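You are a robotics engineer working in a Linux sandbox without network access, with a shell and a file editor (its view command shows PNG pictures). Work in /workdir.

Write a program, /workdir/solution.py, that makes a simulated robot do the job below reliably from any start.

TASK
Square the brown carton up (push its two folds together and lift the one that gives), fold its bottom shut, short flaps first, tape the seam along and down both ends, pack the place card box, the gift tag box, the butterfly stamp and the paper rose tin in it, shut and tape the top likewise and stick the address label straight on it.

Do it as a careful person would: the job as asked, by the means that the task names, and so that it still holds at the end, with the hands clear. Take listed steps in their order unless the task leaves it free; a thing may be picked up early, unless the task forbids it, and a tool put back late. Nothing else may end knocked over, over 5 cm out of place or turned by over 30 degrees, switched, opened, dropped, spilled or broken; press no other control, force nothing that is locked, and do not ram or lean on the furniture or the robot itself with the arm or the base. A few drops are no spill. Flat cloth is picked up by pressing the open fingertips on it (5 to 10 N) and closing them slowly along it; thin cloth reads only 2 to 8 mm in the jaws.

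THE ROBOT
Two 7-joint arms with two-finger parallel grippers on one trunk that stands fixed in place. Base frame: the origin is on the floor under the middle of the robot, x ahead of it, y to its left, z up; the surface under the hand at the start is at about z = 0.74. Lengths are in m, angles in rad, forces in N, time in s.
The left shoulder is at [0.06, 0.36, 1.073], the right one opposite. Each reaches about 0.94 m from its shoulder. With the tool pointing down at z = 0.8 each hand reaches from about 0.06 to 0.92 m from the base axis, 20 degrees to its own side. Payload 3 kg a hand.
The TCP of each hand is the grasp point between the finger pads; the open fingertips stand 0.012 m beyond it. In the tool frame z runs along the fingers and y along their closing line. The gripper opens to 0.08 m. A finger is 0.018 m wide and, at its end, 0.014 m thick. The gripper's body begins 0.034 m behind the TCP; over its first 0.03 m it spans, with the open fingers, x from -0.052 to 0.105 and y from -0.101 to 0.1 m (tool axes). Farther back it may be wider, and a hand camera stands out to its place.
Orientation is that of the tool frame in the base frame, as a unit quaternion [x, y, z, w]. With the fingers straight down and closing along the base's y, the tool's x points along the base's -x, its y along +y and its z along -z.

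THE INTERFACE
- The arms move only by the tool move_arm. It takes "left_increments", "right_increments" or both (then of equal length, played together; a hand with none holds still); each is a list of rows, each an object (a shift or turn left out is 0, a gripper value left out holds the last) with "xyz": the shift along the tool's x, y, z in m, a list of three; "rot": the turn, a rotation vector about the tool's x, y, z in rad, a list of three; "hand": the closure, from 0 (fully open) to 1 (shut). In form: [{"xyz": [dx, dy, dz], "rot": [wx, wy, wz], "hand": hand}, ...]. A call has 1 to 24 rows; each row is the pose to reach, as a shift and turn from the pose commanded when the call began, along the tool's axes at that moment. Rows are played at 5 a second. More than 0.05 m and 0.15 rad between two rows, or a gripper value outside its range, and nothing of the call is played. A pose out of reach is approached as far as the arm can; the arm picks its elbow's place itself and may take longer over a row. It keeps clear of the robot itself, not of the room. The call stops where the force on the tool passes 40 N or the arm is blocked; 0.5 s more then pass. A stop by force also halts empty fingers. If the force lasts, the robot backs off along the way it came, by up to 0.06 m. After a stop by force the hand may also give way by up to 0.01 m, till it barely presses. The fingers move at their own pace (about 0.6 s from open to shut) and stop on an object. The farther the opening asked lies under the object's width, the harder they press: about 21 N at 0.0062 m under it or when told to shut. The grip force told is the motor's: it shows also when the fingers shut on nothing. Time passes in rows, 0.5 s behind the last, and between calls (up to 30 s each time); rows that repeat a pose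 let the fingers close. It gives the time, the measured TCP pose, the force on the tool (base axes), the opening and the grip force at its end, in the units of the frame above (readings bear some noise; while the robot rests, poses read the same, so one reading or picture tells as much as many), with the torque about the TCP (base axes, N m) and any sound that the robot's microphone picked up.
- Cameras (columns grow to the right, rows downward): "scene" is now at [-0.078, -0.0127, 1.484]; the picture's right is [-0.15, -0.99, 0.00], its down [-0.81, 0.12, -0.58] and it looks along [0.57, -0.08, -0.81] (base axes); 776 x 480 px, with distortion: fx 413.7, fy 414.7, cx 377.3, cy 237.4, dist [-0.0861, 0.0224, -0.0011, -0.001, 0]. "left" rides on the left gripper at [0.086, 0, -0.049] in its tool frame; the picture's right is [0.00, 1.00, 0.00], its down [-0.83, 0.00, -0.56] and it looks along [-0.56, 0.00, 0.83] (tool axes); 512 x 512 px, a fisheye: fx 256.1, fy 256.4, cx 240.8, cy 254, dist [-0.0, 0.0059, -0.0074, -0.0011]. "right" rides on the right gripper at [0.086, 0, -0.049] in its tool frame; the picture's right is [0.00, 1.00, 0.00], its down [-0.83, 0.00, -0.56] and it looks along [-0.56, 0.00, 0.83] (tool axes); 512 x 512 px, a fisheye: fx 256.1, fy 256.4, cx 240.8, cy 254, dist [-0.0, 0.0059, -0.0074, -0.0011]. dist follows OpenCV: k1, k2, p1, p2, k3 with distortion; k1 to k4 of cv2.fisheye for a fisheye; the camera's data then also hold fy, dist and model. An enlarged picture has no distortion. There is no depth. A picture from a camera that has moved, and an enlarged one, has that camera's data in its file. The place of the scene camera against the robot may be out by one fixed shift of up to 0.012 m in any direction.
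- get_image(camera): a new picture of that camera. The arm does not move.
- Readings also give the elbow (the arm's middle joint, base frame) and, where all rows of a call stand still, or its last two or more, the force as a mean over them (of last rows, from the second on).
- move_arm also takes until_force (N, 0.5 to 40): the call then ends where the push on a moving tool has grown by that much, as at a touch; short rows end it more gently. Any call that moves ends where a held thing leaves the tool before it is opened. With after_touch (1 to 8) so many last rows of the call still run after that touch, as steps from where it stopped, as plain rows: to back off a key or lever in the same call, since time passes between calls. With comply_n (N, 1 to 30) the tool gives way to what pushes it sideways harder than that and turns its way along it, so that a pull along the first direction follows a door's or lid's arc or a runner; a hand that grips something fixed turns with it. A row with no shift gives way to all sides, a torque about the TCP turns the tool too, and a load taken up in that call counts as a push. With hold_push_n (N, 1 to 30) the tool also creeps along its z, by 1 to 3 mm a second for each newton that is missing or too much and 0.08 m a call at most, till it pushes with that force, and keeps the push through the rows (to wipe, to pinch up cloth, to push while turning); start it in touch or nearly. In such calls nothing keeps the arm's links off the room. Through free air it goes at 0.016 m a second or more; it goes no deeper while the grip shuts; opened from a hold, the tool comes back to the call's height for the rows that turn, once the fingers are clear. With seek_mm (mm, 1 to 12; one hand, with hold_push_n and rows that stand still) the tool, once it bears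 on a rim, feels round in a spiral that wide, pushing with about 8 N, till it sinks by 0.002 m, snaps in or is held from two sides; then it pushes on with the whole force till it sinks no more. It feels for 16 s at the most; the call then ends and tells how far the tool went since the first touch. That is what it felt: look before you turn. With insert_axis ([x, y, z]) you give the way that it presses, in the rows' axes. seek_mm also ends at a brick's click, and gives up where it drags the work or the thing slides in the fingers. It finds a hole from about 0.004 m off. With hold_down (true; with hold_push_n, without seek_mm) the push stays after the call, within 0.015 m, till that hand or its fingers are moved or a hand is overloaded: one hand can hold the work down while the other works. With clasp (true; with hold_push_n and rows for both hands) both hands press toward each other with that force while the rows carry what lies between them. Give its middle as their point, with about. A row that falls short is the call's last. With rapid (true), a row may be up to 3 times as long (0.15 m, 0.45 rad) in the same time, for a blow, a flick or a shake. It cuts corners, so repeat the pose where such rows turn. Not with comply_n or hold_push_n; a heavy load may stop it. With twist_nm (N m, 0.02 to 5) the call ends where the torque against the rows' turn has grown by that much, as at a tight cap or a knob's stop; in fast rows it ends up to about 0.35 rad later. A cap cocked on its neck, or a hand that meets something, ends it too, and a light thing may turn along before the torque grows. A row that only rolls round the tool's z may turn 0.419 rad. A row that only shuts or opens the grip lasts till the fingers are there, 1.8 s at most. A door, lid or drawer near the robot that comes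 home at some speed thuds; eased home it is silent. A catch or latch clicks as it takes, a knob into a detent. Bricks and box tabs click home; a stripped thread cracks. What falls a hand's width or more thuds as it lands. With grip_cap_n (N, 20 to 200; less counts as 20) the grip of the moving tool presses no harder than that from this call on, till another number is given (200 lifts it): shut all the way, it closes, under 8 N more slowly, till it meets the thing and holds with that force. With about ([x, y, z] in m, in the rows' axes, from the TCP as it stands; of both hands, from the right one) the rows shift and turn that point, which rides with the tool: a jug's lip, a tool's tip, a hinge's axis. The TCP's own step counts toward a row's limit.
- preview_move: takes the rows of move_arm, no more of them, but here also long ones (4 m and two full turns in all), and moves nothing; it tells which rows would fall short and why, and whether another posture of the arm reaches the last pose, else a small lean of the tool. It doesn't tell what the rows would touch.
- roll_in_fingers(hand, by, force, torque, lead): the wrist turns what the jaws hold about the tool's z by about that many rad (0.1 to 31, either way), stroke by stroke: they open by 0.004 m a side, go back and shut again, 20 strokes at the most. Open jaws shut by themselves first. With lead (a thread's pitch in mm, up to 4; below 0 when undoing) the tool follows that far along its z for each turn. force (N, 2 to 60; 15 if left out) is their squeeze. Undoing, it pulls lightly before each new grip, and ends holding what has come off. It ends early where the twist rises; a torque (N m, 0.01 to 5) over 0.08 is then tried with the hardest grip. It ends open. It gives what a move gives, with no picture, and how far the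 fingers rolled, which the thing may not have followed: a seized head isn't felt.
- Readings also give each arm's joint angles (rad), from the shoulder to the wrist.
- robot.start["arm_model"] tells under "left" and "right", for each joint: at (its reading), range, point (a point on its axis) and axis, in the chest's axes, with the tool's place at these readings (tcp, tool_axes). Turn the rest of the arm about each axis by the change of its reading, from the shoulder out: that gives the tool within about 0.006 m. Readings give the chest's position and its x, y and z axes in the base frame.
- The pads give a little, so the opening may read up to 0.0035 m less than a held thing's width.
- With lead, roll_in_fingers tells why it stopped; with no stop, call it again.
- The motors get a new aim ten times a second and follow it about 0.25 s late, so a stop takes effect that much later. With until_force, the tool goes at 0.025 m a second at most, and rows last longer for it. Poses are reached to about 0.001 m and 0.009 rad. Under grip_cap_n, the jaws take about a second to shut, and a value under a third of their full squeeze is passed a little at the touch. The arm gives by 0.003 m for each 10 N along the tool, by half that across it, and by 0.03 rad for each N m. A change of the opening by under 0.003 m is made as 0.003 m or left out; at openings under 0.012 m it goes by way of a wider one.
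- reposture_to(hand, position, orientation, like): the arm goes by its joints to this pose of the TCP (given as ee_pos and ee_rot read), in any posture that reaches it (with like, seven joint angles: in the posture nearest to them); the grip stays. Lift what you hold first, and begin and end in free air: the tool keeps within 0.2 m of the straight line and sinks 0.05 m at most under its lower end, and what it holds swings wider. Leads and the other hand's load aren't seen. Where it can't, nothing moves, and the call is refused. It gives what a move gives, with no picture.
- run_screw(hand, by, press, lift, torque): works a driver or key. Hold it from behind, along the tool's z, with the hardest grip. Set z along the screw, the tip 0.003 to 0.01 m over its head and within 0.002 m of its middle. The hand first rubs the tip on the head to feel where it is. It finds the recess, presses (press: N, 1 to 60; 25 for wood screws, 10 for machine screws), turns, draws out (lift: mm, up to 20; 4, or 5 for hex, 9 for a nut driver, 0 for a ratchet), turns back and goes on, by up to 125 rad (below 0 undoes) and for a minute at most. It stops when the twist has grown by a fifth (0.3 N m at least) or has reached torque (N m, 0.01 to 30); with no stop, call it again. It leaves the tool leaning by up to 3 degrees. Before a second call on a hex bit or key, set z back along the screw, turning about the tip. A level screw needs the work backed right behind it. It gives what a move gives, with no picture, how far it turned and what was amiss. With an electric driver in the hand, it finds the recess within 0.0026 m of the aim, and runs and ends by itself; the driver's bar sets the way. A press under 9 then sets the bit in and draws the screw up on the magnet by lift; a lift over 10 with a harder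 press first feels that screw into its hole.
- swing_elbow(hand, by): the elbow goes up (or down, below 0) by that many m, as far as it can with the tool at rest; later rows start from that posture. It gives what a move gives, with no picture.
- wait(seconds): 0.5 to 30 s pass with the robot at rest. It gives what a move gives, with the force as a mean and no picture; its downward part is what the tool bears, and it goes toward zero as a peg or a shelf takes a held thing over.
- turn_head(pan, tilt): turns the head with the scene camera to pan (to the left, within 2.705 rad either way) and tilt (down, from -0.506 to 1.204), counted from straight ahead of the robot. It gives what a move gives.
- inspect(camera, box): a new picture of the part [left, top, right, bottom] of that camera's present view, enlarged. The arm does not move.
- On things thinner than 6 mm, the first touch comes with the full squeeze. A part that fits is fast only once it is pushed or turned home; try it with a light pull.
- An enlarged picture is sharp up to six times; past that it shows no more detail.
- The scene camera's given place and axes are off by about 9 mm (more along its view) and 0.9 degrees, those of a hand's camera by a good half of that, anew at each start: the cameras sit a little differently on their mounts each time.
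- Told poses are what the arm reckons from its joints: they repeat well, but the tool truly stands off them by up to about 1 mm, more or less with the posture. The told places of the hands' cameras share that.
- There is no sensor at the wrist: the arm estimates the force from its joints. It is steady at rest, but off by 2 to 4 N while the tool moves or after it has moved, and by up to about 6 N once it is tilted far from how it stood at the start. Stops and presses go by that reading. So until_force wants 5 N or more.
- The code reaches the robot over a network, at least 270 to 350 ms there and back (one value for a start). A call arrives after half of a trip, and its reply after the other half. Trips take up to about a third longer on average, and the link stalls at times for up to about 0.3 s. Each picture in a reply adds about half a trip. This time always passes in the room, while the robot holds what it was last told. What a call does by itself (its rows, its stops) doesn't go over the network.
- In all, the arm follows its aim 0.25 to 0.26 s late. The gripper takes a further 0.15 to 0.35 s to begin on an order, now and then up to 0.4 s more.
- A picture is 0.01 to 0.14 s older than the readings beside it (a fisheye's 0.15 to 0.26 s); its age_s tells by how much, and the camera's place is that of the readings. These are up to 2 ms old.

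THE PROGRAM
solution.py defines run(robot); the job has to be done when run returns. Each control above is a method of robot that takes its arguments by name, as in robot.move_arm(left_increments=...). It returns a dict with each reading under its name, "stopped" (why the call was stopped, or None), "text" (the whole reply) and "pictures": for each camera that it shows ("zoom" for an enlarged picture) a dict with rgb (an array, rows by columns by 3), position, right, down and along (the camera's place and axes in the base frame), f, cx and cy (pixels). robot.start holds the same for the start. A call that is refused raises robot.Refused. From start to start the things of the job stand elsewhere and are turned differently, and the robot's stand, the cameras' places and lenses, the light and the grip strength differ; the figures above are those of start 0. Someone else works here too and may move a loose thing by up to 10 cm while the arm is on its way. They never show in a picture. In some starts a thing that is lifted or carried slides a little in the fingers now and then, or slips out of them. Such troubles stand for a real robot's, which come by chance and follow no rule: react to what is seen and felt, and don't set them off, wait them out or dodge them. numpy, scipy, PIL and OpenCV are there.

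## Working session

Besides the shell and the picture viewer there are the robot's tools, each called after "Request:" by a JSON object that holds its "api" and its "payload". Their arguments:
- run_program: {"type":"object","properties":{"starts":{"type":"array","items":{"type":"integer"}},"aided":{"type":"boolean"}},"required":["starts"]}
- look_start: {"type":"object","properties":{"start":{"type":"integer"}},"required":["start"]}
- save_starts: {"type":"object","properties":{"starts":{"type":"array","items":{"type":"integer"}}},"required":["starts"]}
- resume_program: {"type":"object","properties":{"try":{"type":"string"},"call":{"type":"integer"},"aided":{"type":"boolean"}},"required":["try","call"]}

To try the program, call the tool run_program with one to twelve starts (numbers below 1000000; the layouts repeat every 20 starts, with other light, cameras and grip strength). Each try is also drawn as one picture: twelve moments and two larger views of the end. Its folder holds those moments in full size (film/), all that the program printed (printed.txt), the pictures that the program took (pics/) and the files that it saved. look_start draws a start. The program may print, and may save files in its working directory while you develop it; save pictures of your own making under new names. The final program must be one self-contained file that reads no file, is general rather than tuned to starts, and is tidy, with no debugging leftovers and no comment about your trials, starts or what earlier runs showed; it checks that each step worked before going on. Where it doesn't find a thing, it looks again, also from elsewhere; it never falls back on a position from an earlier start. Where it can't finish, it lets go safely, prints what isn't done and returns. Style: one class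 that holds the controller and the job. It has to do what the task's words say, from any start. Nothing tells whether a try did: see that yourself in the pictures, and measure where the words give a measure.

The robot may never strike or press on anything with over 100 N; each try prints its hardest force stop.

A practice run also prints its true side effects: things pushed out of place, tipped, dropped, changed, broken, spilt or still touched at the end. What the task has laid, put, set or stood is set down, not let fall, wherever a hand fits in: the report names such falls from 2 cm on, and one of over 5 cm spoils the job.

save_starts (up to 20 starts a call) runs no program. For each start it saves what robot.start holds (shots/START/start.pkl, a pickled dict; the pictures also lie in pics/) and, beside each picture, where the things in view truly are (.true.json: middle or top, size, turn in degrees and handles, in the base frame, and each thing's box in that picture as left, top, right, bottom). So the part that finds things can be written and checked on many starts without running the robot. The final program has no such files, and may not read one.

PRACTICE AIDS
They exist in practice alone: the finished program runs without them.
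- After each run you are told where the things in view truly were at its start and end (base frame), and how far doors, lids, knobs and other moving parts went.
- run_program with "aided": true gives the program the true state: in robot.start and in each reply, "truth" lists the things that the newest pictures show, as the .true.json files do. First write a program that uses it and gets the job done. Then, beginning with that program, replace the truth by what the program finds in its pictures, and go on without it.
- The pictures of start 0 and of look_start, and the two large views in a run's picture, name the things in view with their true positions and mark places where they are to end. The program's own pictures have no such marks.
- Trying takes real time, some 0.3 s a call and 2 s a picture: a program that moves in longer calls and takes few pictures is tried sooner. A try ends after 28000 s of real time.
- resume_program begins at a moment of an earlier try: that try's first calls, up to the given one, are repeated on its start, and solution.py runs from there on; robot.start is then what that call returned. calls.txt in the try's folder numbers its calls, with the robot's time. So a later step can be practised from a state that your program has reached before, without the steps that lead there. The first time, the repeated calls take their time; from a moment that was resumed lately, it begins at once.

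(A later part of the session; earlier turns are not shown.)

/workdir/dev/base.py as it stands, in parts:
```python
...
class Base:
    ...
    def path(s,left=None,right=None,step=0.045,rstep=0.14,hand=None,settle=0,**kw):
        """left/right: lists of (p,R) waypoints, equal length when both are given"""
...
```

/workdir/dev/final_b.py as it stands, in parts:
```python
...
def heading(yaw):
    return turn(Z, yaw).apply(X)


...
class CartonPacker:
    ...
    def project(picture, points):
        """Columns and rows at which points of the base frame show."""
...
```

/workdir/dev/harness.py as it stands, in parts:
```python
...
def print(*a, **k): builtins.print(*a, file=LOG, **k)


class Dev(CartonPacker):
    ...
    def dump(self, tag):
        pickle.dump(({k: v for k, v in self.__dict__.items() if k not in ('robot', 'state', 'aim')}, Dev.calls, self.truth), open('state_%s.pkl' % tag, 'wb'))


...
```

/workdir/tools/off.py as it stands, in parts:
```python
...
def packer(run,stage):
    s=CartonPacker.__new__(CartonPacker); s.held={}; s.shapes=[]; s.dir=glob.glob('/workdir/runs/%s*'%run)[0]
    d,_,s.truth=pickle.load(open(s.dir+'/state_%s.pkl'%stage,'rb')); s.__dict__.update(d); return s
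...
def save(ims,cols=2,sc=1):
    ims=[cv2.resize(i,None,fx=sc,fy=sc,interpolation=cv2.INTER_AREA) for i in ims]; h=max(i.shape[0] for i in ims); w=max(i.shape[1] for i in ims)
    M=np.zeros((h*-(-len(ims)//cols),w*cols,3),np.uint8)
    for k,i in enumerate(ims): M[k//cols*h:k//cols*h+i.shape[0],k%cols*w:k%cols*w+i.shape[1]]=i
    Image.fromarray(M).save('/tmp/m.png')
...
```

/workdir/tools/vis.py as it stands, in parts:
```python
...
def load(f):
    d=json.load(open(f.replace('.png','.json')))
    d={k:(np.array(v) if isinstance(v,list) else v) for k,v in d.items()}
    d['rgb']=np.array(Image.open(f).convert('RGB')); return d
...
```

View /tmp/m.png

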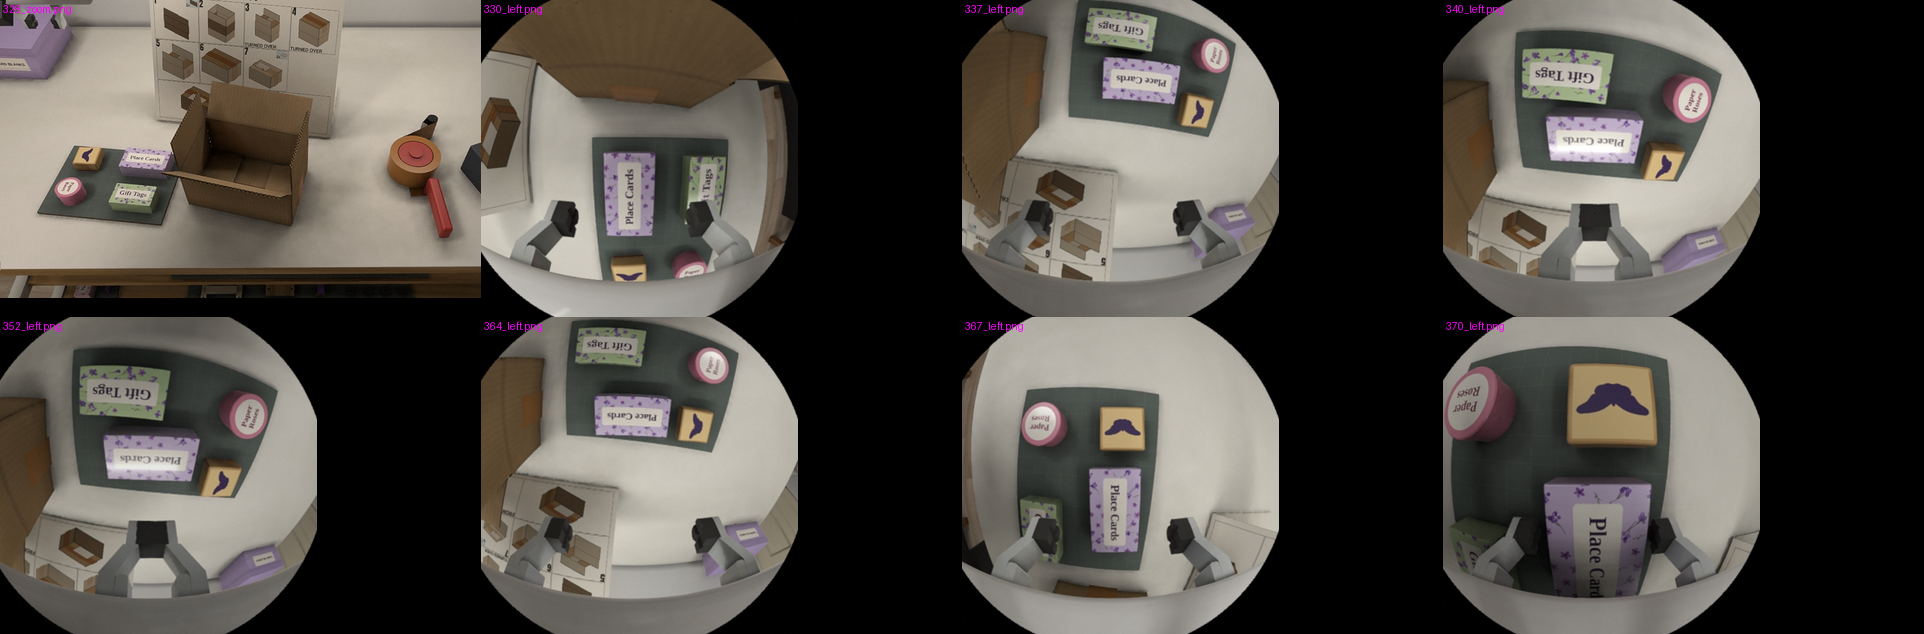

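```bash
cd /workdir; cat src/20_see.py src/22_find.py
```

```text
    # ------------------------------------------------------------------ seeing

    @staticmethod
    def project(picture, points):
        """Columns and rows at which points of the base frame show."""
        rays = points - picture['position']
        x, y, z = (rays @ picture[axis] for axis in AXES)
        k = picture.get('dist')
        if picture.get('model') == 'fisheye':
            r = np.hypot(x, y) + 1e-9
            t = np.arctan2(r, z)
            t2 = t * t
            gain = t * (1 + t2 * (k[0] + t2 * (k[1] + t2 * (k[2] + t2 * k[3])))) / r
            x, y = x * gain, y * gain
        else:
            x, y = x / np.maximum(z, 1e-3), y / np.maximum(z, 1e-3)
            if k is not None:
                r2 = np.minimum(x * x + y * y, 2.0)
                gain = 1 + r2 * (k[0] + r2 * (k[1] + r2 * k[4]))
                x, y = (x * gain + 2 * k[2] * x * y + k[3] * (r2 + 2 * x * x),
                        y * gain + k[2] * (r2 + 2 * y * y) + 2 * k[3] * x * y)
        return np.array([picture['cx'] + picture['f'] * x, picture['cy'] + picture.get('fy', picture['f']) * y])

    def sample(self, picture, image, points):
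        columns, rows = self.project(picture, points)
        return map_coordinates(image, [rows, columns], order=1, mode='nearest')

    def white_of(self, picture):
        """The colour that the table has in this picture."""
        grid = np.array([[x, y, TABLE] for x in np.arange(0.35, 0.85, 0.01) for y in np.arange(-0.7, 0.7, 0.01)])
        columns, rows = np.round(self.project(picture, grid)).astype(int)
        height, width = picture['rgb'].shape[:2]
        seen = (columns >= 0) & (columns < width) & (rows >= 0) & (rows < height)
        pixels = picture['rgb'][rows[seen], columns[seen]].astype(np.float32)
        pixels = pixels[(pixels.max(1) < 252) & (pixels.min(1) > 0.72 * pixels.max(1))]
        return np.median(pixels[pixels.sum(1) >= np.median(pixels.sum(1))], axis=0)

    @staticmethod
    def layer(picture, colour):
        """An image that rises by about 1 across the border of a patch of that colour, or of those colours."""
        rgb = cv2.GaussianBlur(picture['rgb'].astype(np.float32), (0, 0), 0.7) / picture['white']
        value = rgb.mean(2)
        if colour in ('light', 'dark'):
            light = np.log(value + 0.25) / 0.6
            return cv2.morphologyEx(light, cv2.MORPH_CLOSE, np.ones((5, 5))) if colour == 'light' else -light
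        red, green, blue = np.moveaxis(rgb, 2, 0)
        chroma = (red - (green + blue) / 2 + 0.866j * (green - blue)) / (value + 0.1)
        tints = [chroma * np.exp(-1j * np.radians(hue)) / full for hue, full in map(HUES.get, colour.split())]
        return np.clip(np.max([tint.real - 1.6 * np.abs(tint.imag) for tint in tints], axis=0), 0, 1)

    def fit(self, picture, look, place, span, step=0.008):
        """Moves an outline within span of a place, in ever finer steps, to where it borders its colour best.

        Returns that place and the share of the outline that the picture bears out."""
        colour, outline = look
        image, rim = self.layer(picture, colour), self.places.get('table edge')
        place, span = np.array(place, float), np.array(span, float)
        radius = np.hypot(outline[:, 0], outline[:, 1]).max()
        pixel = np.linalg.norm(place[:3] + outline[:, :3].mean(0) - picture['position']) / picture['f']
        slack = max(min(step, 0.005), pixel)

        def scores(places, depth):
            spin = np.exp(1j * np.radians(places[:, 3:]))
            points = (outline[:, 0] + 1j * outline[:, 1]) * spin + places[:, :1] + 1j * places[:, 1:2]
            normals = (outline[:, 3] + 1j * outline[:, 4]) * spin
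            facing = ((complex(*picture['position'][:2]) - points) / normals).real > 0
            points = np.dstack([points.real, points.imag, outline[:, 2] - facing * outline[:, 6] + places[:, 2:3]])
            normals = depth * np.dstack([normals.real, normals.imag, outline[:, 5] + 0 * normals.real])
            rise = self.sample(picture, image, points - normals) - self.sample(picture, image, points + normals)
            if 'brown' in colour and rim is not None:  # the table's front is brown as well
                rise *= (points + normals - rim[:3]) @ heading(rim[3]) > 0.002
            return np.clip(rise, -1, 1).mean(1)

        while step > 0.0002:
            steps = np.array([step, step, step, np.degrees(step / radius)])
            axes = [np.arange(-n, n + 1) * s for n, s in zip(np.ceil(span / steps - 1e-6), steps)]
            places = place + np.stack(np.meshgrid(*axes), -1).reshape(-1, 4)
            batches = np.array_split(places, len(places) // BATCH + 1)
            depths = {max(0.8 * step, pixel), max(0.8 * step, slack)}
            totals = np.concatenate([sum(scores(batch, depth) for depth in depths) for batch in batches])
            place = places[totals.argmax()]
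            span, step = np.where(span > 0, 1.5 * steps, 0), step / 2
        return place, scores(place[None], max(0.003, 2 * pixel))[0]

    def look(self, camera, near=None):
        """A picture with its camera's place put right; the scene camera's is enlarged if a place is given."""
        if near is None:
            picture = dict(self.call('get_image', camera=camera)['pictures'][camera])
        else:
            columns, rows = self.project(self.scene, near[:3] + 0.1 * Z)
            height, width = self.scene['rgb'].shape[:2]
            left, top = int(np.clip(columns - 150, 0, width - 300)), int(np.clip(rows - 110, 0, height - 220))
            box = [left, top, left + 300, top + 220]
            picture = dict(self.call('inspect', camera=camera, box=box)['pictures']['zoom'])
        shift, spin = self.mounts[camera]
        picture['position'] = picture['position'] + (self.pose(camera)[1].apply(shift) if camera in SIDE else shift)
        picture.update({axis: spin.apply(picture[axis]) for axis in AXES})
        if camera not in self.whites:
            self.whites[camera] = self.white_of(picture)
        picture['white'] = self.whites[camera]
        if camera == 'scene' and near is None:
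            self.scene = picture
        return picture

    def silhouette(self, picture, corners):
        """The outline that the carton shows in a picture if it has these corners."""
        place, rows = self.places['carton'], []
        eye = turn(Z, -place[3]).apply(picture['position'] - place[:3])
        pixels = np.float32(self.project(picture, spot(place, corners)).T)
        ring = corners[cv2.convexHull(pixels, returnPoints=False).ravel()]
        for start, end in zip(ring, np.roll(ring, -1, axis=0)):
            normal = unit(np.cross(end - start, start - eye))
            normal *= np.sign(normal @ (start - corners.mean(0)))
            count = int(np.linalg.norm(end - start) / 0.012)
            rows += [[*point, *normal, 0] for point in np.linspace(start, end, count + 2)[1:-1]]
        return 'brown', np.array(rows)

    def see(self, name, picture, reach=0.12, shown=1.0):
        """Finds a thing near where it was, else within reach of there. Tells whether it shows.

        shown is the share of it that is expected to be in view."""
        turned, least = SEARCH[name]
        looks = [self.silhouette(picture, shape) for shape in self.shapes] if name == 'carton' else [LOOKS[name]]

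        def near(place):
            return max((self.fit(picture, look, place, (0.015, 0.015, 0, min(turned, 8)), 0.005) for look in looks),
                       key=lambda fitted: fitted[1])

        place, score = near(self.places[name])
        if score < 0.65 or apart(place, self.places[name]) > 0.014:
            look = looks[len(looks) // 2]
            step = 0.005 + 0.045 * np.hypot(look[1][:, 0], look[1][:, 1]).max()
            other, better = near(self.fit(picture, look, self.places[name], (reach, reach, 0, turned), step)[0])
            if better > score + 0.03:
                place, score = other, better
        if score >= least * shown:
            self.places[name] = place
        return score >= least * shown

    def view(self, hand, name):
        """The step from which a hand's camera looks down on a thing."""
        middle = spot(self.places[name], LOOKS[name][1][:, :3].mean(0) if name in LOOKS else (0, 0, 0))
        return {hand: (np.array([max(middle[0] + 0.03, 0.42), middle[1], 0.94 if name in LOOKS else 1.1]), DOWN)}

    def find(self, name):
        """Finds a thing with the scene camera, and failing that with the hands drawn aside or from above."""
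        if self.see(name, self.look('scene', self.places[name])):
            return self.places[name]
        self.rest()
        if not self.see(name, self.look('scene'), 0.2):
            hand = 'left' if self.places[name][1] > 0.05 else 'right'
            self.move(shifted(self.view(hand, name), 0.12 * Z))
            shows = self.see(name, self.look(hand), 0.2)
            self.rest()
            if not shows:
                raise RuntimeError(f'the {name} is not to be seen')
        return self.places[name]

    def lie(self, picture, reach, step):
        """Finds the stray thing within reach, on the table or on the board. Tells which look fits, and how well."""
        fits = {name: self.fit(picture, LOOKS[name], self.places[self.stray],
                               (reach, reach, 0, 180 if self.stray == 'gun' else turned), step)
                for name, (turned, _) in SEARCH.items() if name.endswith(self.stray)}
        name = max(fits, key=lambda name: fits[name][1])
        place = self.places[name] = self.places[self.stray] = fits[name][0]
        place[2] = TABLE + BULK['board'][0][4] * (self.on_board(place[None])[0] > 0)
        return name, fits[name][1]

    def find_stray(self):
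        """Finds what has slipped out of a hand and puts it right, so that it can be gripped again."""
        if self.stray == 'gun':
            name, _ = self.lie(self.look('scene'), 0.25, 0.012)
            if self.room(self.beads(LOOKS[name][1]), self.find(name)[None], ['table edge'])[0] < -0.15:
                raise RuntimeError('the gun has fallen off the table')
            self.right_gun(name)
        elif self.shows_outside():
            self.lay_flat()
        elif self.room(UNDERFOOT, self.places[self.stray][None], ['open carton'])[0] < 0.01:
            del self.places[self.stray]  # it slipped over the carton and has dropped in
        else:
            raise RuntimeError(f'the {self.stray} is not to be seen')
        self.stray = None

    def calibrate_hand(self, hand, earlier):
        """Finds how a hand's camera sits on its mount from the open fingers' pads, which stay dark in two pictures."""
        picture, (point, attitude) = self.look(hand), self.pose(hand)
        picture['rgb'] = np.maximum(picture['rgb'], earlier['rgb'])
        picture.update({axis: attitude.inv().apply(picture[axis]) for axis in AXES},
                       position=attitude.inv().apply(picture['position'] - point))
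        place, score = self.fit(picture, LOOKS['finger pads'], np.zeros(4), (0.014, 0.011, 0.014, 0), 0.001)
        if score < 0.6:
            raise RuntimeError(f'the {hand} finger pads do not show')
        self.mounts[hand] = (self.mounts[hand][0] - place[:3], Rotation.identity())

    def calibrate_scene(self, names):
        """Shifts and turns the scene camera until it shows these things where the hands' cameras found them."""
        picture, true, shown = self.look('scene'), [], []
        for name in names:
            place, score = self.fit(picture, LOOKS[name], self.places[name], (0.04, 0.04, 0, 3), 0.005)
            if score >= SEARCH[name][1]:
                points = LOOKS[name][1][::4, :3] if name not in GOODS else [(0, 0, GOODS[name][2])] * 3
                true.append(spot(self.places[name], points))
                shown.append(self.project(picture, spot(place, points)))

        def misses(mount):
            moved = {**picture, **{axis: Rotation.from_rotvec(mount[3:]).apply(picture[axis]) for axis in AXES},
                     'position': picture['position'] + mount[:3]}
            return np.append(self.project(moved, np.vstack(true)) - np.hstack(shown), mount / 0.012)

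        mount = least_squares(misses, np.zeros(6), x_scale=0.01, loss='soft_l1').x
        self.mounts['scene'] = (mount[:3], Rotation.from_rotvec(mount[3:]))

    def sweep(self):
        """Finds all things in one picture of the scene, each where it belongs beside the flat carton."""
        picture, missing = self.look('scene'), []
        self.places['flat carton'] = np.array([0.5, 0.1, TABLE, 0])
        for name, beside, offset, reach in (
                ('flat carton', 'flat carton', (0, 0, 0), 0.3), ('gun', 'flat carton', (-0.05, -0.38, 0), 0.2),
                ('feeder', 'flat carton', (0, -0.56, 0), 0.22), ('board', 'flat carton', (0.07, 0.33, 0), 0.2),
                ('leaflet', 'flat carton', (0.24, -0.05, 0), 0.16), ('table edge', 'flat carton', (-0.17, 0, 0), 0.1),
                *((name, 'board', (0, 0, 0.006), 0.2) for name in GOODS)):
            self.places[name] = np.append(self.places[beside][:3] + offset, 0)
            if not self.see(name, picture, reach):
                missing.append(name)
        self.places['label'] = max((self.fit(picture, LOOKS['label'], self.places['feeder'] + (0, 0, 0, quarter),
                                             (0.02, 0.02, 0, 12), 0.005) for quarter in (-90, 0, 90)),
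                                   key=lambda found: found[1])[0]
        return missing

    def survey(self):
        """Finds all things from afar, measures them from close by and calibrates the cameras."""
        self.call('turn_head', pan=0.0, tilt=0.95)
        self.rest()
        missing = self.sweep()
        for name in missing:
            self.find(name)
        earlier = {hand: self.look(hand) for hand in SIDE}
        views = {**self.view('left', 'board'), **self.view('right', 'gun')}
        self.move({hand: (np.append(point[:2], 1.08), DOWN) for hand, (point, _) in views.items()}, views, gap=0.08)
        measured = []
        for hand, names in (('left', ('board', *GOODS)), ('right', ('gun', 'label'))):
            self.calibrate_hand(hand, earlier[hand])
            picture = self.look(hand)
            measured += [name for name in names if self.see(name, picture, 0.12)]
        self.move(shifted(views, 0.1 * Z), self.view('right', 'flat carton'))
        if self.see('flat carton', self.look('right')):
            measured.append('flat carton')
        self.rest()
        self.calibrate_scene(measured)
        picture = self.look('scene')
        for name in set(self.places) - set(measured):
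            self.see(name, picture, 0.04)
        self.places['feeder'] = self.places['label']
        beyond = (0.6, self.places['feeder'][1] - 0.42, TABLE, 0)
        self.wall = self.fit(picture, LOOKS['wall'], beyond, (0, 0.13, 0, 2), 0.005)[0][1]
        self.gun_home = self.gun_left = self.places['gun']
```

```bash
cd /workdir; cat src/25_room.py; sed -n 1,200p src/30_poses.py | grep -n -A14 -E "def (at_gun|on_handle|at_butt|hanging|on_top|view)\b"; cat dev/x34.py; cat tools/off.py
```

```text
    # ------------------------------------------------------------------ finding room

    @staticmethod
    def swept(steps, balls=HAND):
        """The balls that the hands fill in these steps."""
        return np.vstack([np.c_[point + attitude.apply(balls[:, :3]), balls[:, 3]]
                          for step in steps for point, attitude in step.values()])

    @staticmethod
    def beads(outline):
        return np.c_[outline[:, :3], np.zeros(len(outline))]

    def around_carton(self):
        return (BULK.keys() & self.places.keys()) - {'flat carton', 'carton', 'site', 'table edge'}

    def clearance(self, balls, places, there, blocks):
        """How far balls that are put at each of the places stay from blocks: 0.03 at most, below 0 if they overlap."""
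        if len(places) > BATCH:
            return np.concatenate([self.clearance(balls, places[first:first + BATCH], there, blocks)
                                   for first in range(0, len(places), BATCH)])
        least = np.full(len(places), 0.03)
        origins = (places[:, 0] - there[0] + 1j * (places[:, 1] - there[1])) * np.exp(-1j * np.radians(there[3]))
        spins = np.exp(1j * np.radians(places[:, 3] - there[3]))
        for x0, x1, y0, y1, height in blocks:
            over = np.maximum(places[0, 2] + balls[:, 2] - there[2] - height, 0)
            low = over - balls[:, 3] < 0.03
            if low.any():
                points = origins[:, None] + spins[:, None] * (balls[low, 0] + 1j * balls[low, 1])
                x, y = np.maximum(x0 - points.real, points.real - x1), np.maximum(y0 - points.imag, points.imag - y1)
                outside = np.sqrt(np.maximum(x, 0) ** 2 + np.maximum(y, 0) ** 2 + over[low] ** 2)
                away = np.where(outside > 0, outside, np.maximum(x, y))
                least = np.minimum(least, (away - balls[low, 3]).min(1))
        return least

    def room(self, balls, places, names):
        """How far balls of a thing's frame stay from the named things, with that thing at each of the places."""
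        return np.min([self.clearance(balls, places, self.places[name.replace('open ', '')], BULK[name])
                       for name in names], axis=0)

    def room_to_grip(self, step, opening, places, names):
        """The room that the hand has to take a step with its fingers that far open."""
        fingertips = [(x, y * (opening / 2 + 0.007), 0.005, 0.007) for x in (-0.004, 0.004) for y in (-1, 1)]
        return self.room(self.swept([step, backed(step, 0.04)], np.vstack([HAND, fingertips])), places, names)

    def on_board(self, places):
        """How far the places are in from the board's edge."""
        return -self.room(UNDERFOOT, places, ['board'])

    def room_left(self, name, places, balls):
        """How far balls of the base frame stay from a thing if that is put at each of the places."""
        origins = -np.exp(-1j * np.radians(places[:, 3])) * (places[:, 0] + 1j * places[:, 1])
        return self.clearance(balls, np.c_[origins.real, origins.imag, -places[:, 2:]], np.zeros(4), BULK[name])

    def room_to_slide(self, outline, start, places, names):
        """The room that an outline has at each of the places, and on its straight way there."""
        return np.min([self.room(self.beads(outline), start + share * (places - start), names) + leeway
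                       for share, leeway in ((0.33, 0.008), (0.67, 0.008), (1, 0.002))], axis=0)

    @staticmethod
    def cramp(steps, places, least):
        """By how much a wrist comes nearer to its shoulder than least, if the hands take the steps at each place."""
        origins, spins = places[:, 0] + 1j * places[:, 1], np.exp(1j * np.radians(places[:, 3]))
        spans = [np.abs(origins + spins * complex(*(point + attitude.apply(WRIST))[:2])
                        - complex(SHOULDER[0], SIDE[hand] * SHOULDER[1]))
                 for step in steps for hand, (point, attitude) in step.items()]
        return np.maximum(least - np.min(spans, axis=0), 0)

    @staticmethod
    def roomiest(places, room, strain):
        """The place with the most room for the least strain. The last few millimetres of room count most."""
        return places[np.argmax(np.minimum(room, 0.02) + 4 * np.minimum(room - 0.008, 0) - strain)]

    @staticmethod
    def grid(place, x, y, yaw):
        """All places that lie off a place by one of the offsets each in x, y and yaw."""
        return place + np.stack(np.meshgrid(x, y, 0, yaw), -1).reshape(-1, 4)

90:    def at_gun(tilt, point):
91-        """The right hand on the gun's handle, its camera toward the nose."""
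92-        return {'right': (np.array(point, float), turn(Y, -tilt) * frame(-Z, X))}
93-
94-    @staticmethod
95:    def on_handle():
96-        """The right hand on the top of the gun's handle, where it passes over the label feeder, leaning forward."""
97-        return {'right': (np.array([0.043, 0, 0.0475]), turn(Y, 15) * DOWN)}
98-
99-    @staticmethod
100:    def at_butt(facing, angle=0):
101-        """The right hand on the butt of a gun raised about its nose, the camera toward that (1) or away (-1)."""
102-        lean = np.interp(angle, (0, 40), (0 if facing > 0 else -18, HANG))
103-        return {'right': (NOSE + turn(Y, angle).apply(BUTT - NOSE), turn(Y, -lean) * frame(-Z, facing * X))}
104-
105-    @staticmethod
106:    def hanging(facing, lean):
107-        """The right hand high over the gun's place, the gun hanging from it by its butt."""
108-        return {'right': (BUTT + (0.1, 0, 0.36), turn(Y, -lean) * frame(-Z, facing * X))}
109-
110-    @staticmethod
111-    def at_goods(name):
112-        """The left hand across a thing, pitched so that its camera stays above the carton's wall."""
113-        pitch, along, _, _ = STOWAGE[name]
114-        return {'left': (np.array([along, 0, GOODS[name][2] - 0.003]), turn(Y, -pitch) * frame(-Z, X))}
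115-
116-    @staticmethod
117:    def on_top(hand, point, yaw, tilt):
118-        """The shut fingertips on a point, the hand leaning toward its camera by an angle."""
119-        return {hand: bring(TIP + np.sign(tilt) * (TIP_EDGE - TIP), point, turn(Z, yaw) * DOWN * turn(Y, -tilt))}
120-
121-    @staticmethod
122-    def at_label(hand, along, height):
123-        """The fingertips over the label's middle line, slanting so that they close across its faces.
124-
125-        The left hand comes in askew, which keeps its wrist off the right shoulder."""
126-        part, skew = (TIP - 0.007 * X, -30) if hand == 'left' else (TIP, 0)
127-        return {hand: bring(part, (along, 0, FEEDER + height), turn(Y, 55) * turn(Z, skew) * frame(X, -Y))}
128-
129-    @staticmethod
130-    def on_label(hand, along, height, tilt=0):
131-        """The fingertips on the label's middle line, the hand leaning out over its free end."""

def EXTRA(s):
    rng = np.random.default_rng(int(abs(s.places['gun'][0]) * 1e6))
    def tell(tag):
        s.look('scene'); t = s.truth['red parcel tape gun']
        print(tag, '#%d' % Dev.calls, np.round(t['centre'], 3), 'h', np.round(t['handles'][0], 3), 'yaw', t['yaw'], 'tilt', t['tilt'], t['foot_top_z'])
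    for n in range(5):
        s.hold_shut(BOTTOM_UP)
        goal = placed(s.places['carton'], s.with_roller(0.17, BOTTOM_UP + LID + 0.08, 45))
        step = s.at_gun(*GUN_HELD)
        for _ in range(6):
            s.slide_gun(lambda: s.gun_stand([step], 'site', 'carton'))
            if s.grasp_gun(step, [s.over_gun(s.places['gun'], goal), goal]): break
        s.held['right'], s.gun_left = 'gun', s.places['gun']
        try:
            s.shift(['right'], 0.04 * Z, pace=0.008)
            rows = rows_through({'right': s.aim['right']}, [s.over_gun(s.places['gun'], goal), goal])
            k = rng.integers(1, len(rows))
            inc = s.increments(['right'], rows[:k + 3])
            for r in inc['right_increments'][max(k - 2, 0):]: r['hand'] = 0.62
            s.call('move_arm', **inc); s.aim['right'] = s.pose('right')
            print('DROP', n, 'row', k, 'of', len(rows), s.aim['right'][0])
            s.grip('right', 0)
        except RuntimeError as e:
            s.recover(e)
        tell('LIES'); s.dump('d%d' % n)
        ok = s.attempt(lambda: None)
        tell('AFTER %s' % ok)
        if not ok or s.truth['red parcel tape gun']['tilt'] > 5: break
        s.rest()
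import sys,glob,json,pickle,time
from PIL import Image
exec(''.join(open(f).read() for f in sorted(glob.glob('/workdir/src/*.py'))))
np.set_printoptions(precision=3,suppress=True,linewidth=200)
def packer(run,stage):
    s=CartonPacker.__new__(CartonPacker); s.held={}; s.shapes=[]; s.dir=glob.glob('/workdir/runs/%s*'%run)[0]
    d,_,s.truth=pickle.load(open(s.dir+'/state_%s.pkl'%stage,'rb')); s.__dict__.update(d); return s
def picture(s,name,camera='scene',attitude=None):
    f=glob.glob(s.dir+'/pics/%s*.png'%name)[0]; p=json.load(open(f[:-4]+'.json')); p={k:np.array(v) if isinstance(v,list) else v for k,v in p.items()}
    p['rgb']=np.array(Image.open(f).convert('RGB')); shift,spin=s.mounts[camera]
    if camera!='scene':
        M=np.c_[p['right'],p['down'],p['along']]@np.linalg.inv(np.array([[0,1,0],[-.83,0,-.56],[-.56,0,.83]]).T); shift=M@shift; p['attitude']=Rotation.from_matrix(M)
    p['position']=p['position']+shift; p.update({a:spin.apply(p[a]) for a in AXES}); p['white']=s.whites[camera]; return p
def draw(s,p,pts,im=None,col=(0,255,0)):
    im=p['rgb'].copy() if im is None else im
    for c,r in s.project(p,pts).T: cv2.circle(im,(int(round(c)),int(round(r))),1,col,-1)
    return im
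def save(ims,cols=2,sc=1):
    ims=[cv2.resize(i,None,fx=sc,fy=sc,interpolation=cv2.INTER_AREA) for i in ims]; h=max(i.shape[0] for i in ims); w=max(i.shape[1] for i in ims)
    M=np.zeros((h*-(-len(ims)//cols),w*cols,3),np.uint8)
    for k,i in enumerate(ims): M[k//cols*h:k//cols*h+i.shape[0],k%cols*w:k%cols*w+i.shape[1]]=i
    Image.fromarray(M).save('/tmp/m.png')
def fk(arms,h,q):
    arm=arms[h]; spin,shift,pts=np.eye(3),np.array([0,0,1.073]),[]
    for point,axis,a in zip(arm['point'],arm['axis'],np.array(q)-arm['at']):
        pts.append(shift+spin@point); spin=spin@Rotation.from_rotvec(a*unit(axis)).as_matrix(); shift=pts[-1]-spin@point
    return shift+spin@arm['tcp'],Rotation.from_matrix(spin@np.transpose(arm['tool_axes'])),np.array(pts)
```

```bash
cd /workdir; grep -h -E "DROP|LIES|AFTER|Trouble" runs/112_*/log.txt | cut -c1-170; cat > /tmp/a.py <<'E'
exec(open('/workdir/tools/off.py').read())
ims=[]
for run,n,st in (('112_start241',144,'d0'),('112_start245',308,'d4'),('112_start252',210,'d0')):
    p,places,truth,poses=pickle.load(open('/workdir/runs/%s/look_find_stray_%d.pkl'%(run,n),'rb'))
    s=packer(run,st); t=truth['red parcel tape gun']; print(t)
    c,r=s.project(p,np.array(t['centre'])); c,r=int(c),int(r)
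    ims.append(cv2.resize(p['rgb'][max(r-110,0):r+90,c-110:c+110],None,fx=2.5,fy=2.5,interpolation=cv2.INTER_CUBIC))
save(ims,3)
E
python3 /tmp/a.py
```

```text
DROP 0 row 8 of 14 [ 0.483 -0.203  1.087]
Trouble: the gun slipped out of the right hand.
LIES #114 [ 0.476 -0.221  0.809] h [ 0.382 -0.24   0.81 ] yaw 1.0 tilt 1 [0.778, 0.839]
Trouble: the upturned gun is not to be seen.
Trouble: the upturned gun is not to be seen.
Trouble: the upturned gun is not to be seen.
AFTER False #158 [ 0.345 -0.12   0.781] h [ 0.258 -0.122  0.743] yaw 1.0 tilt 90 [0.643, 0.919]
DROP 0 row 13 of 14 [ 0.507 -0.219  1.148]
LIES #124 [ 0.521 -0.157  1.106] h [ 0.484 -0.226  1.16 ] yaw 59.0 tilt 82 [0.949, 1.262]
AFTER True #125 [ 0.521 -0.157  1.106] h [ 0.484 -0.226  1.16 ] yaw 59.0 tilt 82 [0.949, 1.262]
DROP 0 row 1 of 14 [ 0.498 -0.195  0.94 ]
Trouble: the gun slipped out of the right hand.
LIES #123 [ 0.559 -0.184  0.769] h [ 0.47  -0.217  0.769] yaw 10.0 tilt 0 [0.74, 0.798]
AFTER True #126 [ 0.559 -0.184  0.769] h [ 0.47  -0.217  0.769] yaw 10.0 tilt 0 [0.74, 0.798]
DROP 1 row 8 of 14 [ 0.415 -0.213  1.085]
Trouble: the gun slipped out of the right hand.
LIES #161 [ 0.33  -0.269  0.769] h [ 0.249 -0.318  0.769] yaw 21.0 tilt 0 [0.74, 0.798]
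AFTER True #177 [ 0.56  -0.174  0.769] h [ 0.472 -0.208  0.769] yaw 11.0 tilt 0 [0.74, 0.798]
DROP 2 row 2 of 14 [ 0.49  -0.204  0.961]
Trouble: the gun slipped out of the right hand.
LIES #202 [ 0.572 -0.202  0.769] h [ 0.485 -0.242  0.769] yaw 14.0 tilt 0 [0.74, 0.798]
AFTER True #205 [ 0.572 -0.202  0.769] h [ 0.485 -0.242  0.769] yaw 14.0 tilt 0 [0.74, 0.798]
DROP 3 row 1 of 14 [ 0.522 -0.218  0.941]
Trouble: the gun slipped out of the right hand.
LIES #240 [ 0.592 -0.211  0.769] h [ 0.505 -0.248  0.769] yaw 12.0 tilt 0 [0.74, 0.798]
AFTER True #243 [ 0.592 -0.211  0.769] h [ 0.505 -0.248  0.769] yaw 12.0 tilt 0 [0.74, 0.798]
DROP 4 row 10 of 14 [ 0.394 -0.219  1.129]
Trouble: the gun slipped out of the right hand.
LIES #278 [ 0.602 -0.206  0.808] h [ 0.515 -0.244  0.809] yaw 13.0 tilt 0 [0.778, 0.838]
Trouble: the upturned gun is not to be seen.
Trouble: the upturned gun is not to be seen.
Trouble: the upturned gun is not to be seen.
AFTER False #322 [ 0.315 -0.119  0.781] h [ 0.228 -0.114  0.743] yaw -3.0 tilt 90 [0.643, 0.919]
DROP 0 row 14 of 15 [ 0.396 -0.031  1.149]
Trouble: the gun slipped out of the right hand.
LIES #113 [ 0.413 -0.125  0.809] h [ 0.318 -0.122  0.809] yaw -12.0 tilt 0 [0.779, 0.838]
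AFTER True #130 [ 0.414 -0.126  0.769] h [ 0.319 -0.124  0.769] yaw -12.0 tilt 0 [0.74, 0.798]
DROP 1 row 5 of 15 [ 0.386 -0.087  1.013]
Trouble: the gun slipped out of the right hand.
LIES #155 [ 0.39  -0.13   0.769] h [ 0.294 -0.133  0.769] yaw -9.0 tilt 0 [0.74, 0.798]
AFTER True #158 [ 0.39  -0.13   0.769] h [ 0.294 -0.133  0.769] yaw -9.0 tilt 0 [0.74, 0.798]
DROP 2 row 6 of 15 [ 0.376 -0.082  1.033]
Trouble: the gun slipped out of the right hand.
LIES #183 [ 0.389 -0.132  0.809] h [ 0.294 -0.135  0.809] yaw -8.0 tilt 0 [0.779, 0.839]
AFTER True #199 [ 0.391 -0.131  0.769] h [ 0.296 -0.135  0.769] yaw -8.0 tilt 0 [0.74, 0.798]
DROP 3 row 10 of 15 [ 0.39 -0.05  1.11]
Trouble: the gun slipped out of the right hand.
LIES #224 [ 0.391 -0.134  0.809] h [ 0.296 -0.137  0.808] yaw -8.0 tilt 0 [0.779, 0.838]
AFTER True #241 [ 0.393 -0.132  0.769] h [ 0.298 -0.135  0.769] yaw -9.0 tilt 0 [0.74, 0.798]
DROP 4 row 5 of 15 [ 0.375 -0.092  1.014]
Trouble: the gun slipped out of the right hand.
LIES #266 [ 0.395 -0.172  0.769] h [ 0.315 -0.225  0.769] yaw 23.0 tilt 0 [0.74, 0.798]
AFTER True #282 [ 0.394 -0.133  0.769] h [ 0.299 -0.137  0.769] yaw -8.0 tilt 0 [0.74, 0.798]
DROP 0 row 8 of 14 [ 0.464 -0.082  1.086]
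Trouble: the gun slipped out of the right hand.
LIES #125 [ 0.457 -0.11   0.808] h [ 0.367 -0.142  0.809] yaw 9.0 tilt 1 [0.778, 0.839]
Trouble: the fallen gun could not be gripped.
Trouble: the fallen gun could not be gripped.
Trouble: the fallen gun could not be gripped.
AFTER False #252 [0.375 0.103 0.789] h [0.32  0.179 0.772] yaw -54.0 tilt 90 [0.676, 0.903]
DROP 0 row 11 of 14 [ 0.506 -0.123  1.148]
Trouble: the gun slipped out of the right hand.
LIES #125 [ 0.501 -0.189  0.809] h [ 0.407 -0.196  0.809] yaw -6.0 tilt 0 [0.78, 0.838]
AFTER True #147 [ 0.513 -0.188  0.769] h [ 0.418 -0.197  0.769] yaw -5.0 tilt 0 [0.74, 0.798]
DROP 1 row 11 of 14 [ 0.503 -0.123  1.148]
Trouble: the gun slipped out of the right hand.
LIES #172 [ 0.513 -0.186  0.809] h [ 0.419 -0.195  0.808] yaw -5.0 tilt 0 [0.779, 0.838]
Trouble: the fallen gun could not be gripped.
Trouble: the right hand found nothing to press on.
Trouble: the right hand found nothing to press on.
AFTER False #256 [0.43  0.039 0.769] h [0.374 0.116 0.768] yaw -43.0 tilt 180 [0.739, 0.799]Traceback (most recent call last):
  File "/tmp/a.py", line 4, in <module>
    p,places,truth,poses=pickle.load(open('/workdir/runs/%s/look_find_stray_%d.pkl'%(run,n),'rb'))
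    ^^^^^^^^^^^^^^^^^^^^
ValueError: too many values to unpack (expected 4)
```

View /tmp/m.png

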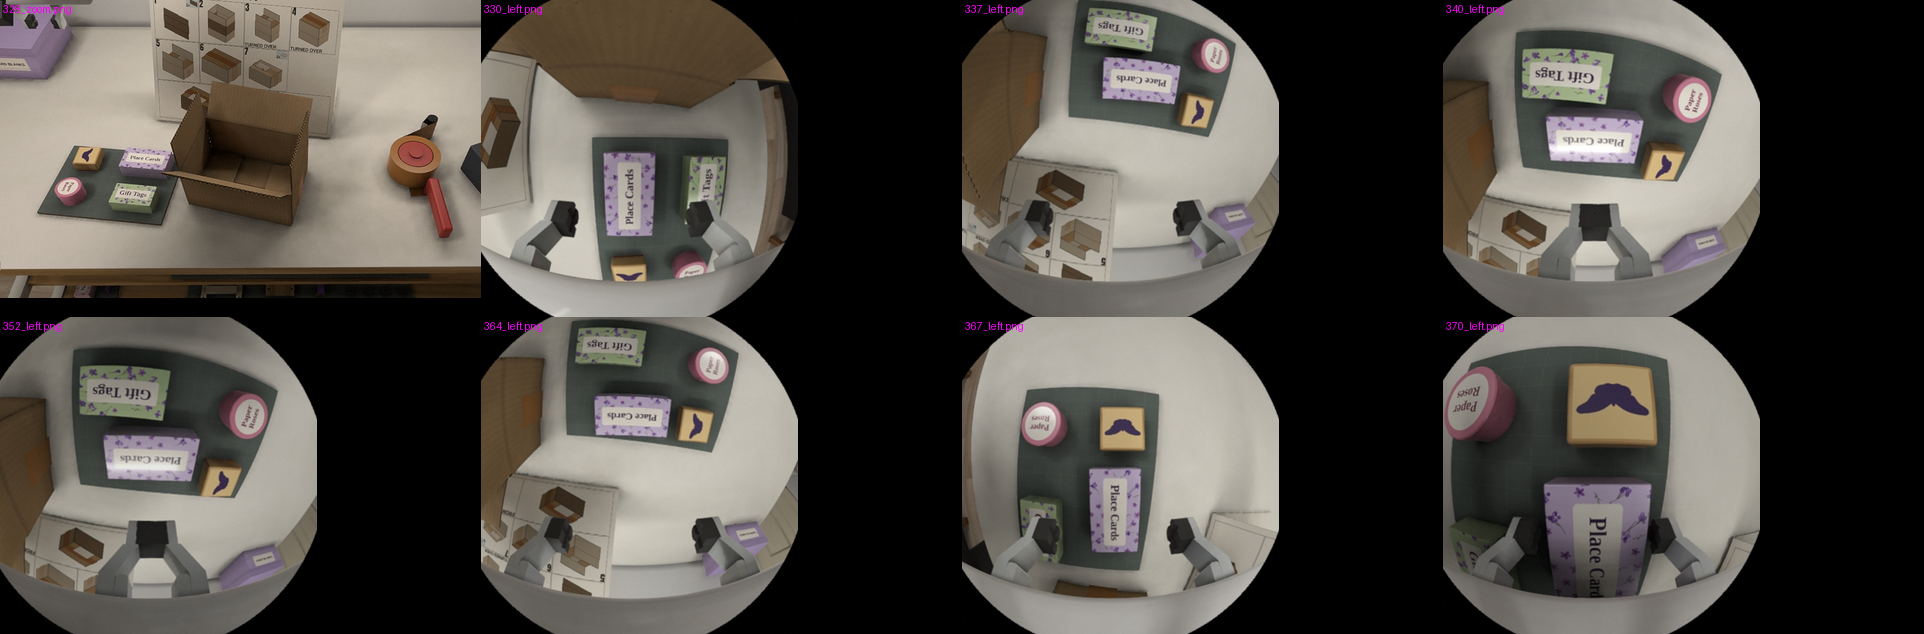

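```bash
cd /workdir; sed -i 's/p,places,truth,poses=pickle/p,places,truth,*_=pickle/' /tmp/a.py; grep -n "look_" dev/harness.py | cut -c1-260; python3 /tmp/a.py 2>&1 | cut -c1-400
```

```text
125:            pickle.dump((p, dict(self.places), dict(self.truth), self.pose('right'), self.pose('left')), open('look_%s_%d.pkl' % (traceback.extract_stack()[-2].name, Dev.calls), 'wb'))
{'name': 'red parcel tape gun', 'centre': [0.345, -0.12, 0.781], 'size': [0.307, 0.125, 0.058], 'yaw': 1.0, 'tilt': 90, 'foot_top_z': [0.643, 0.919], 'handles': [[0.258, -0.122, 0.743]]}
{'name': 'red parcel tape gun', 'centre': [0.315, -0.119, 0.781], 'size': [0.307, 0.125, 0.058], 'yaw': -3.0, 'tilt': 90, 'foot_top_z': [0.643, 0.919], 'handles': [[0.228, -0.114, 0.743]]}
{'name': 'red parcel tape gun', 'centre': [0.375, 0.103, 0.789], 'size': [0.307, 0.125, 0.058], 'yaw': -54.0, 'tilt': 90, 'foot_top_z': [0.676, 0.903], 'handles': [[0.32, 0.179, 0.772]]}
```

View /tmp/m.png

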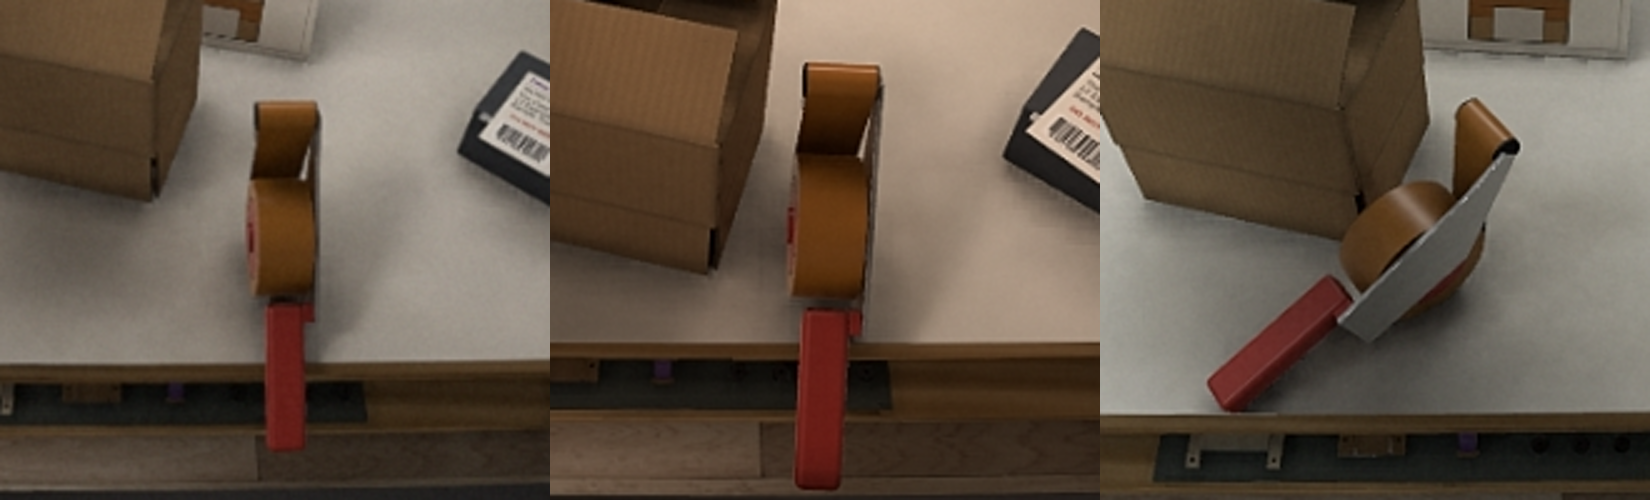

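```bash
cd /workdir; for d in runs/0[6-9]* runs/1*; do if grep -q "gun slipped" $d/printed.txt $d/log.txt 2>/dev/null && ! grep -q "DROP" $d/log.txt $d/printed.txt 2>/dev/null; then echo "$d: $(cat $d/log.txt $d/printed.txt 2>/dev/null | grep -E -A1 'slipped|Not done|job is done|fallen' | sort -u | cut -c1-110 | head -4 | tr '\n' '|')"; fi; done | cut -c1-330 | tail -40; ls -d runs/0[6-9]* runs/1* | wc -l
```

```text
runs/079_start24:   #458 taped False carton 0.1 -0.9 -0.6|Trouble: the gun slipped out of the right hand.|
runs/079_start30:   #120 see gun False score 0.36 moved [0. 0. 0.] err gun -74.3 250.2 -9.0|Trouble: the gun slipped out of the right hand.|
runs/080_start31:   #125 taped False carton 2.3 -1.7 -0.1|Trouble: the gun slipped out of the right hand.|
runs/080_start33:   #491 taped True carton 0.1 0.4 -0.6|Trouble: the gun slipped out of the right hand.|
runs/081_start42:   #125 see gun False score 0.40 moved [0. 0. 0.] err gun -184.6 208.9 -1.4|Trouble: the gun slipped out of the right hand.|
runs/083_start99:   #220 taped False carton -1.1 -3.4 -0.7|Trouble: the gun slipped out of the right hand.|
runs/088_start42: FAILED at call 99 RuntimeError('the gun slipped out of the right hand') ['EXTRA:1709', 'find_stray:633', 'retr|left [0.6  0.4  1.08] [ 0.7 -0.3  3.4] [-1.59  0.56  1.7   2.05 -0.6   1.24  0.35]|
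runs/091_start100:   #408 see upturned gun False score 0.33 moved [0. 0. 0.] err upturn 96.7 18.9 15.7|Trouble: the gun slipped out of the right hand.|
runs/092_start110:   #119 STRAIN retrieve_gun right 9.00 -> 1.59 (best 1.59) [ 1.1 -0.5  0.1  2.5  0.1  1.1 -2.1]|Trouble: the gun slipped out of the right hand.|
runs/093_start124:   #120 taped False carton 1.6 -2.2 -1.3|Trouble: the gun slipped out of the right hand.|
runs/097_start200: The job is done.|Trouble: the gun slipped out of the right hand.|
runs/098_start212: --|Not done: pack the place card box, pack the gift tag box, pack the butterfly stamp, pack the paper rose tin, f|Trouble: stopped in row 11 (left hand): the force on the tool passed its limit at 40 N (the readings are from |Trouble: the gun slipped out of the right hand.|
runs/098_start216: Not done: tape the top, stick the label on.|Trouble: stopped in row 2 (right hand): the force on the tool passed its limit at 40 N (the readings are from |Trouble: the fallen gun could not be gripped.|Trouble: the gun slipped out of the right hand.|
runs/098_start217: The job is done.|Trouble: the gun slipped out of the right hand.|
runs/099_start219:   #462 taped False carton -1.0 0.1 0.0|Trouble: the gun slipped out of the right hand.|
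runs/110_start241:   #493 taped True carton -0.9 -2.1 0.2|Trouble: the gun slipped out of the right hand.|
runs/110_start249:   #334 INHAND gift tag box [-5.  0.  9.] tilt 0 gap 0.0486 take|  #425 taped False carton -0.4 -1.7 -0.8|--|Trouble: the gift tag box slipped out of the left hand.|
runs/111_start258:   #503 taped False carton -1.4 -4.9 0.1|Trouble: the gun slipped out of the right hand.|
216
```

```bash
cd /workdir; sed -n 105,135p dev/harness.py | cut -c1-240; cat > tools/fallen.py <<'E'
exec(open('/workdir/tools/off.py').read())
import os
def gun_pose(t):
    c,h=np.array(t['centre']),np.array(t['handles'][0]); kind={0:'gun',1:'tipped gun',2:'upturned gun'}[int(round(t['tilt']/90))]
    if kind!='tipped gun': return kind,np.array([h[0],h[1],0.74,t['yaw']])
    d=c-h; th=np.degrees(np.arctan2(d[2],np.hypot(*d[:2])))+10.2; yaw=np.degrees(np.arctan2(d[1],d[0]))
    r=0.1268*np.cos(np.radians(th))+0.026*np.sin(np.radians(th))
    return kind,np.array([*(h+r*heading(yaw))[:2],0.74,yaw])
if __name__=='__main__':
    out=[]
    for f in sorted(glob.glob('/workdir/runs/*/look_*.pkl')):
        if int(f.split('/')[3][:3])<78 or not any(k in f for k in ('find_stray','sight','grasp_','look_find_')): continue
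        try: p,places,truth,*_=pickle.load(open(f,'rb'))
        except Exception: continue
        t=truth.get('red parcel tape gun')
        if not t or 'handles' not in t: continue
        if t.get('tilt',0)>45 and t['centre'][2]<0.8 and t['centre'][2]>0.75: out.append((f,gun_pose(t),p.get('model'),t['tilt'],np.round(t['centre'],3)))
    pickle.dump([o[0] for o in out],open('/tmp/fallen.pkl','wb'))
    import collections
    print(len(out)); g=collections.defaultdict(list)
    for f,(k,pl),m,tilt,c in out: g[(f.split('/')[3],k,tuple(np.round(pl[[0,1]],2)),round(pl[3]/10)*10)].append(os.path.basename(f)[5:-4])
    for k,v in g.items(): print(k[0],k[1],[float(x) for x in k[2]],k[3],len(v),v[:2])
E
python3 tools/fallen.py
```

```text
        r = super().fit(*a, **k); self.scores = getattr(self, 'scores', []) + [r[1]]; return r

    def see(self, name, picture, *a, **k):
        old = self.places[name]; self.scores = []; ok = super().see(name, picture, *a, **k)
        if 'S' in VERBOSE or name == 'laid label' or (not ok and name != 'label'): print('  #%d see' % Dev.calls, name, ok, 'score %.2f' % max(self.scores), 'moved', np.round((self.places[name] - old)[[0, 1, 3]] * (1e3, 1e3, 1), 1), 'err', 
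        elif apart(self.places[name], old) > 0.025 and 'survey' not in [f.name for f in traceback.extract_stack()]: print('  #%d MOVED' % Dev.calls, name, np.round((self.places[name] - old)[[0, 1, 3]] * (1e3, 1e3, 1), 1), 'err', self.err(na
        return ok

    def taped(self, top):
        ok = super().taped(top); print('  #%d taped' % Dev.calls, ok, self.err('carton')); return ok

    def recover(self, trouble):
        print('TROUBLE at call', Dev.calls, 't %.0f' % self.state['time_s'], [f.name + ':%d' % f.lineno for f in traceback.extract_tb(trouble.__traceback__)[1:]])
        for h in SIDE: print('TROUBLE', h, self.pose(h)[0], self.force(h), np.round(self.state[h + '_joint angles'], 2))
        self.look('scene'); Dev.calls += 0
        return super().recover(trouble)

    def look(self, camera, near=None):
        p = super().look(camera, near)
        if traceback.extract_stack()[-2].name in ('peel_label', 'find_stray', 'lay_label'):
            pickle.dump((p, dict(self.places), dict(self.truth), self.pose('right'), self.pose('left')), open('look_%s_%d.pkl' % (traceback.extract_stack()[-2].name, Dev.calls), 'wb'))
        return p

    def dump(self, tag):
        pickle.dump(({k: v for k, v in self.__dict__.items() if k not in ('robot', 'state', 'aim')}, Dev.calls, self.truth), open('state_%s.pkl' % tag, 'wb'))


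def run(robot):
    if 'arm_model' not in robot.start: robot.start['arm_model'] = pickle.loads(base64.b64decode(SAVED))[0]['arms']
    s = Dev(robot)
    if SAVED:
13
079_start30 upturned gun [0.26, 0.12] -20 1 ['find_stray_133']
081_start42 upturned gun [0.3, -0.09] 0 1 ['find_stray_138']
091_start100 tipped gun [0.34, -0.15] 10 2 ['find_stray_407', 'find_stray_422']
096_start163 upturned gun [0.76, -0.31] -110 1 ['find_stray_113']
112_start241 tipped gun [0.38, -0.12] 0 2 ['find_stray_130', 'find_stray_144']
112_start245 tipped gun [0.35, -0.12] 0 2 ['find_stray_294', 'find_stray_308']
112_start252 tipped gun [0.39, 0.08] -50 2 ['find_stray_168', 'find_stray_210']
112_start256 upturned gun [0.37, 0.12] -40 2 ['find_stray_208', 'find_stray_232']
```

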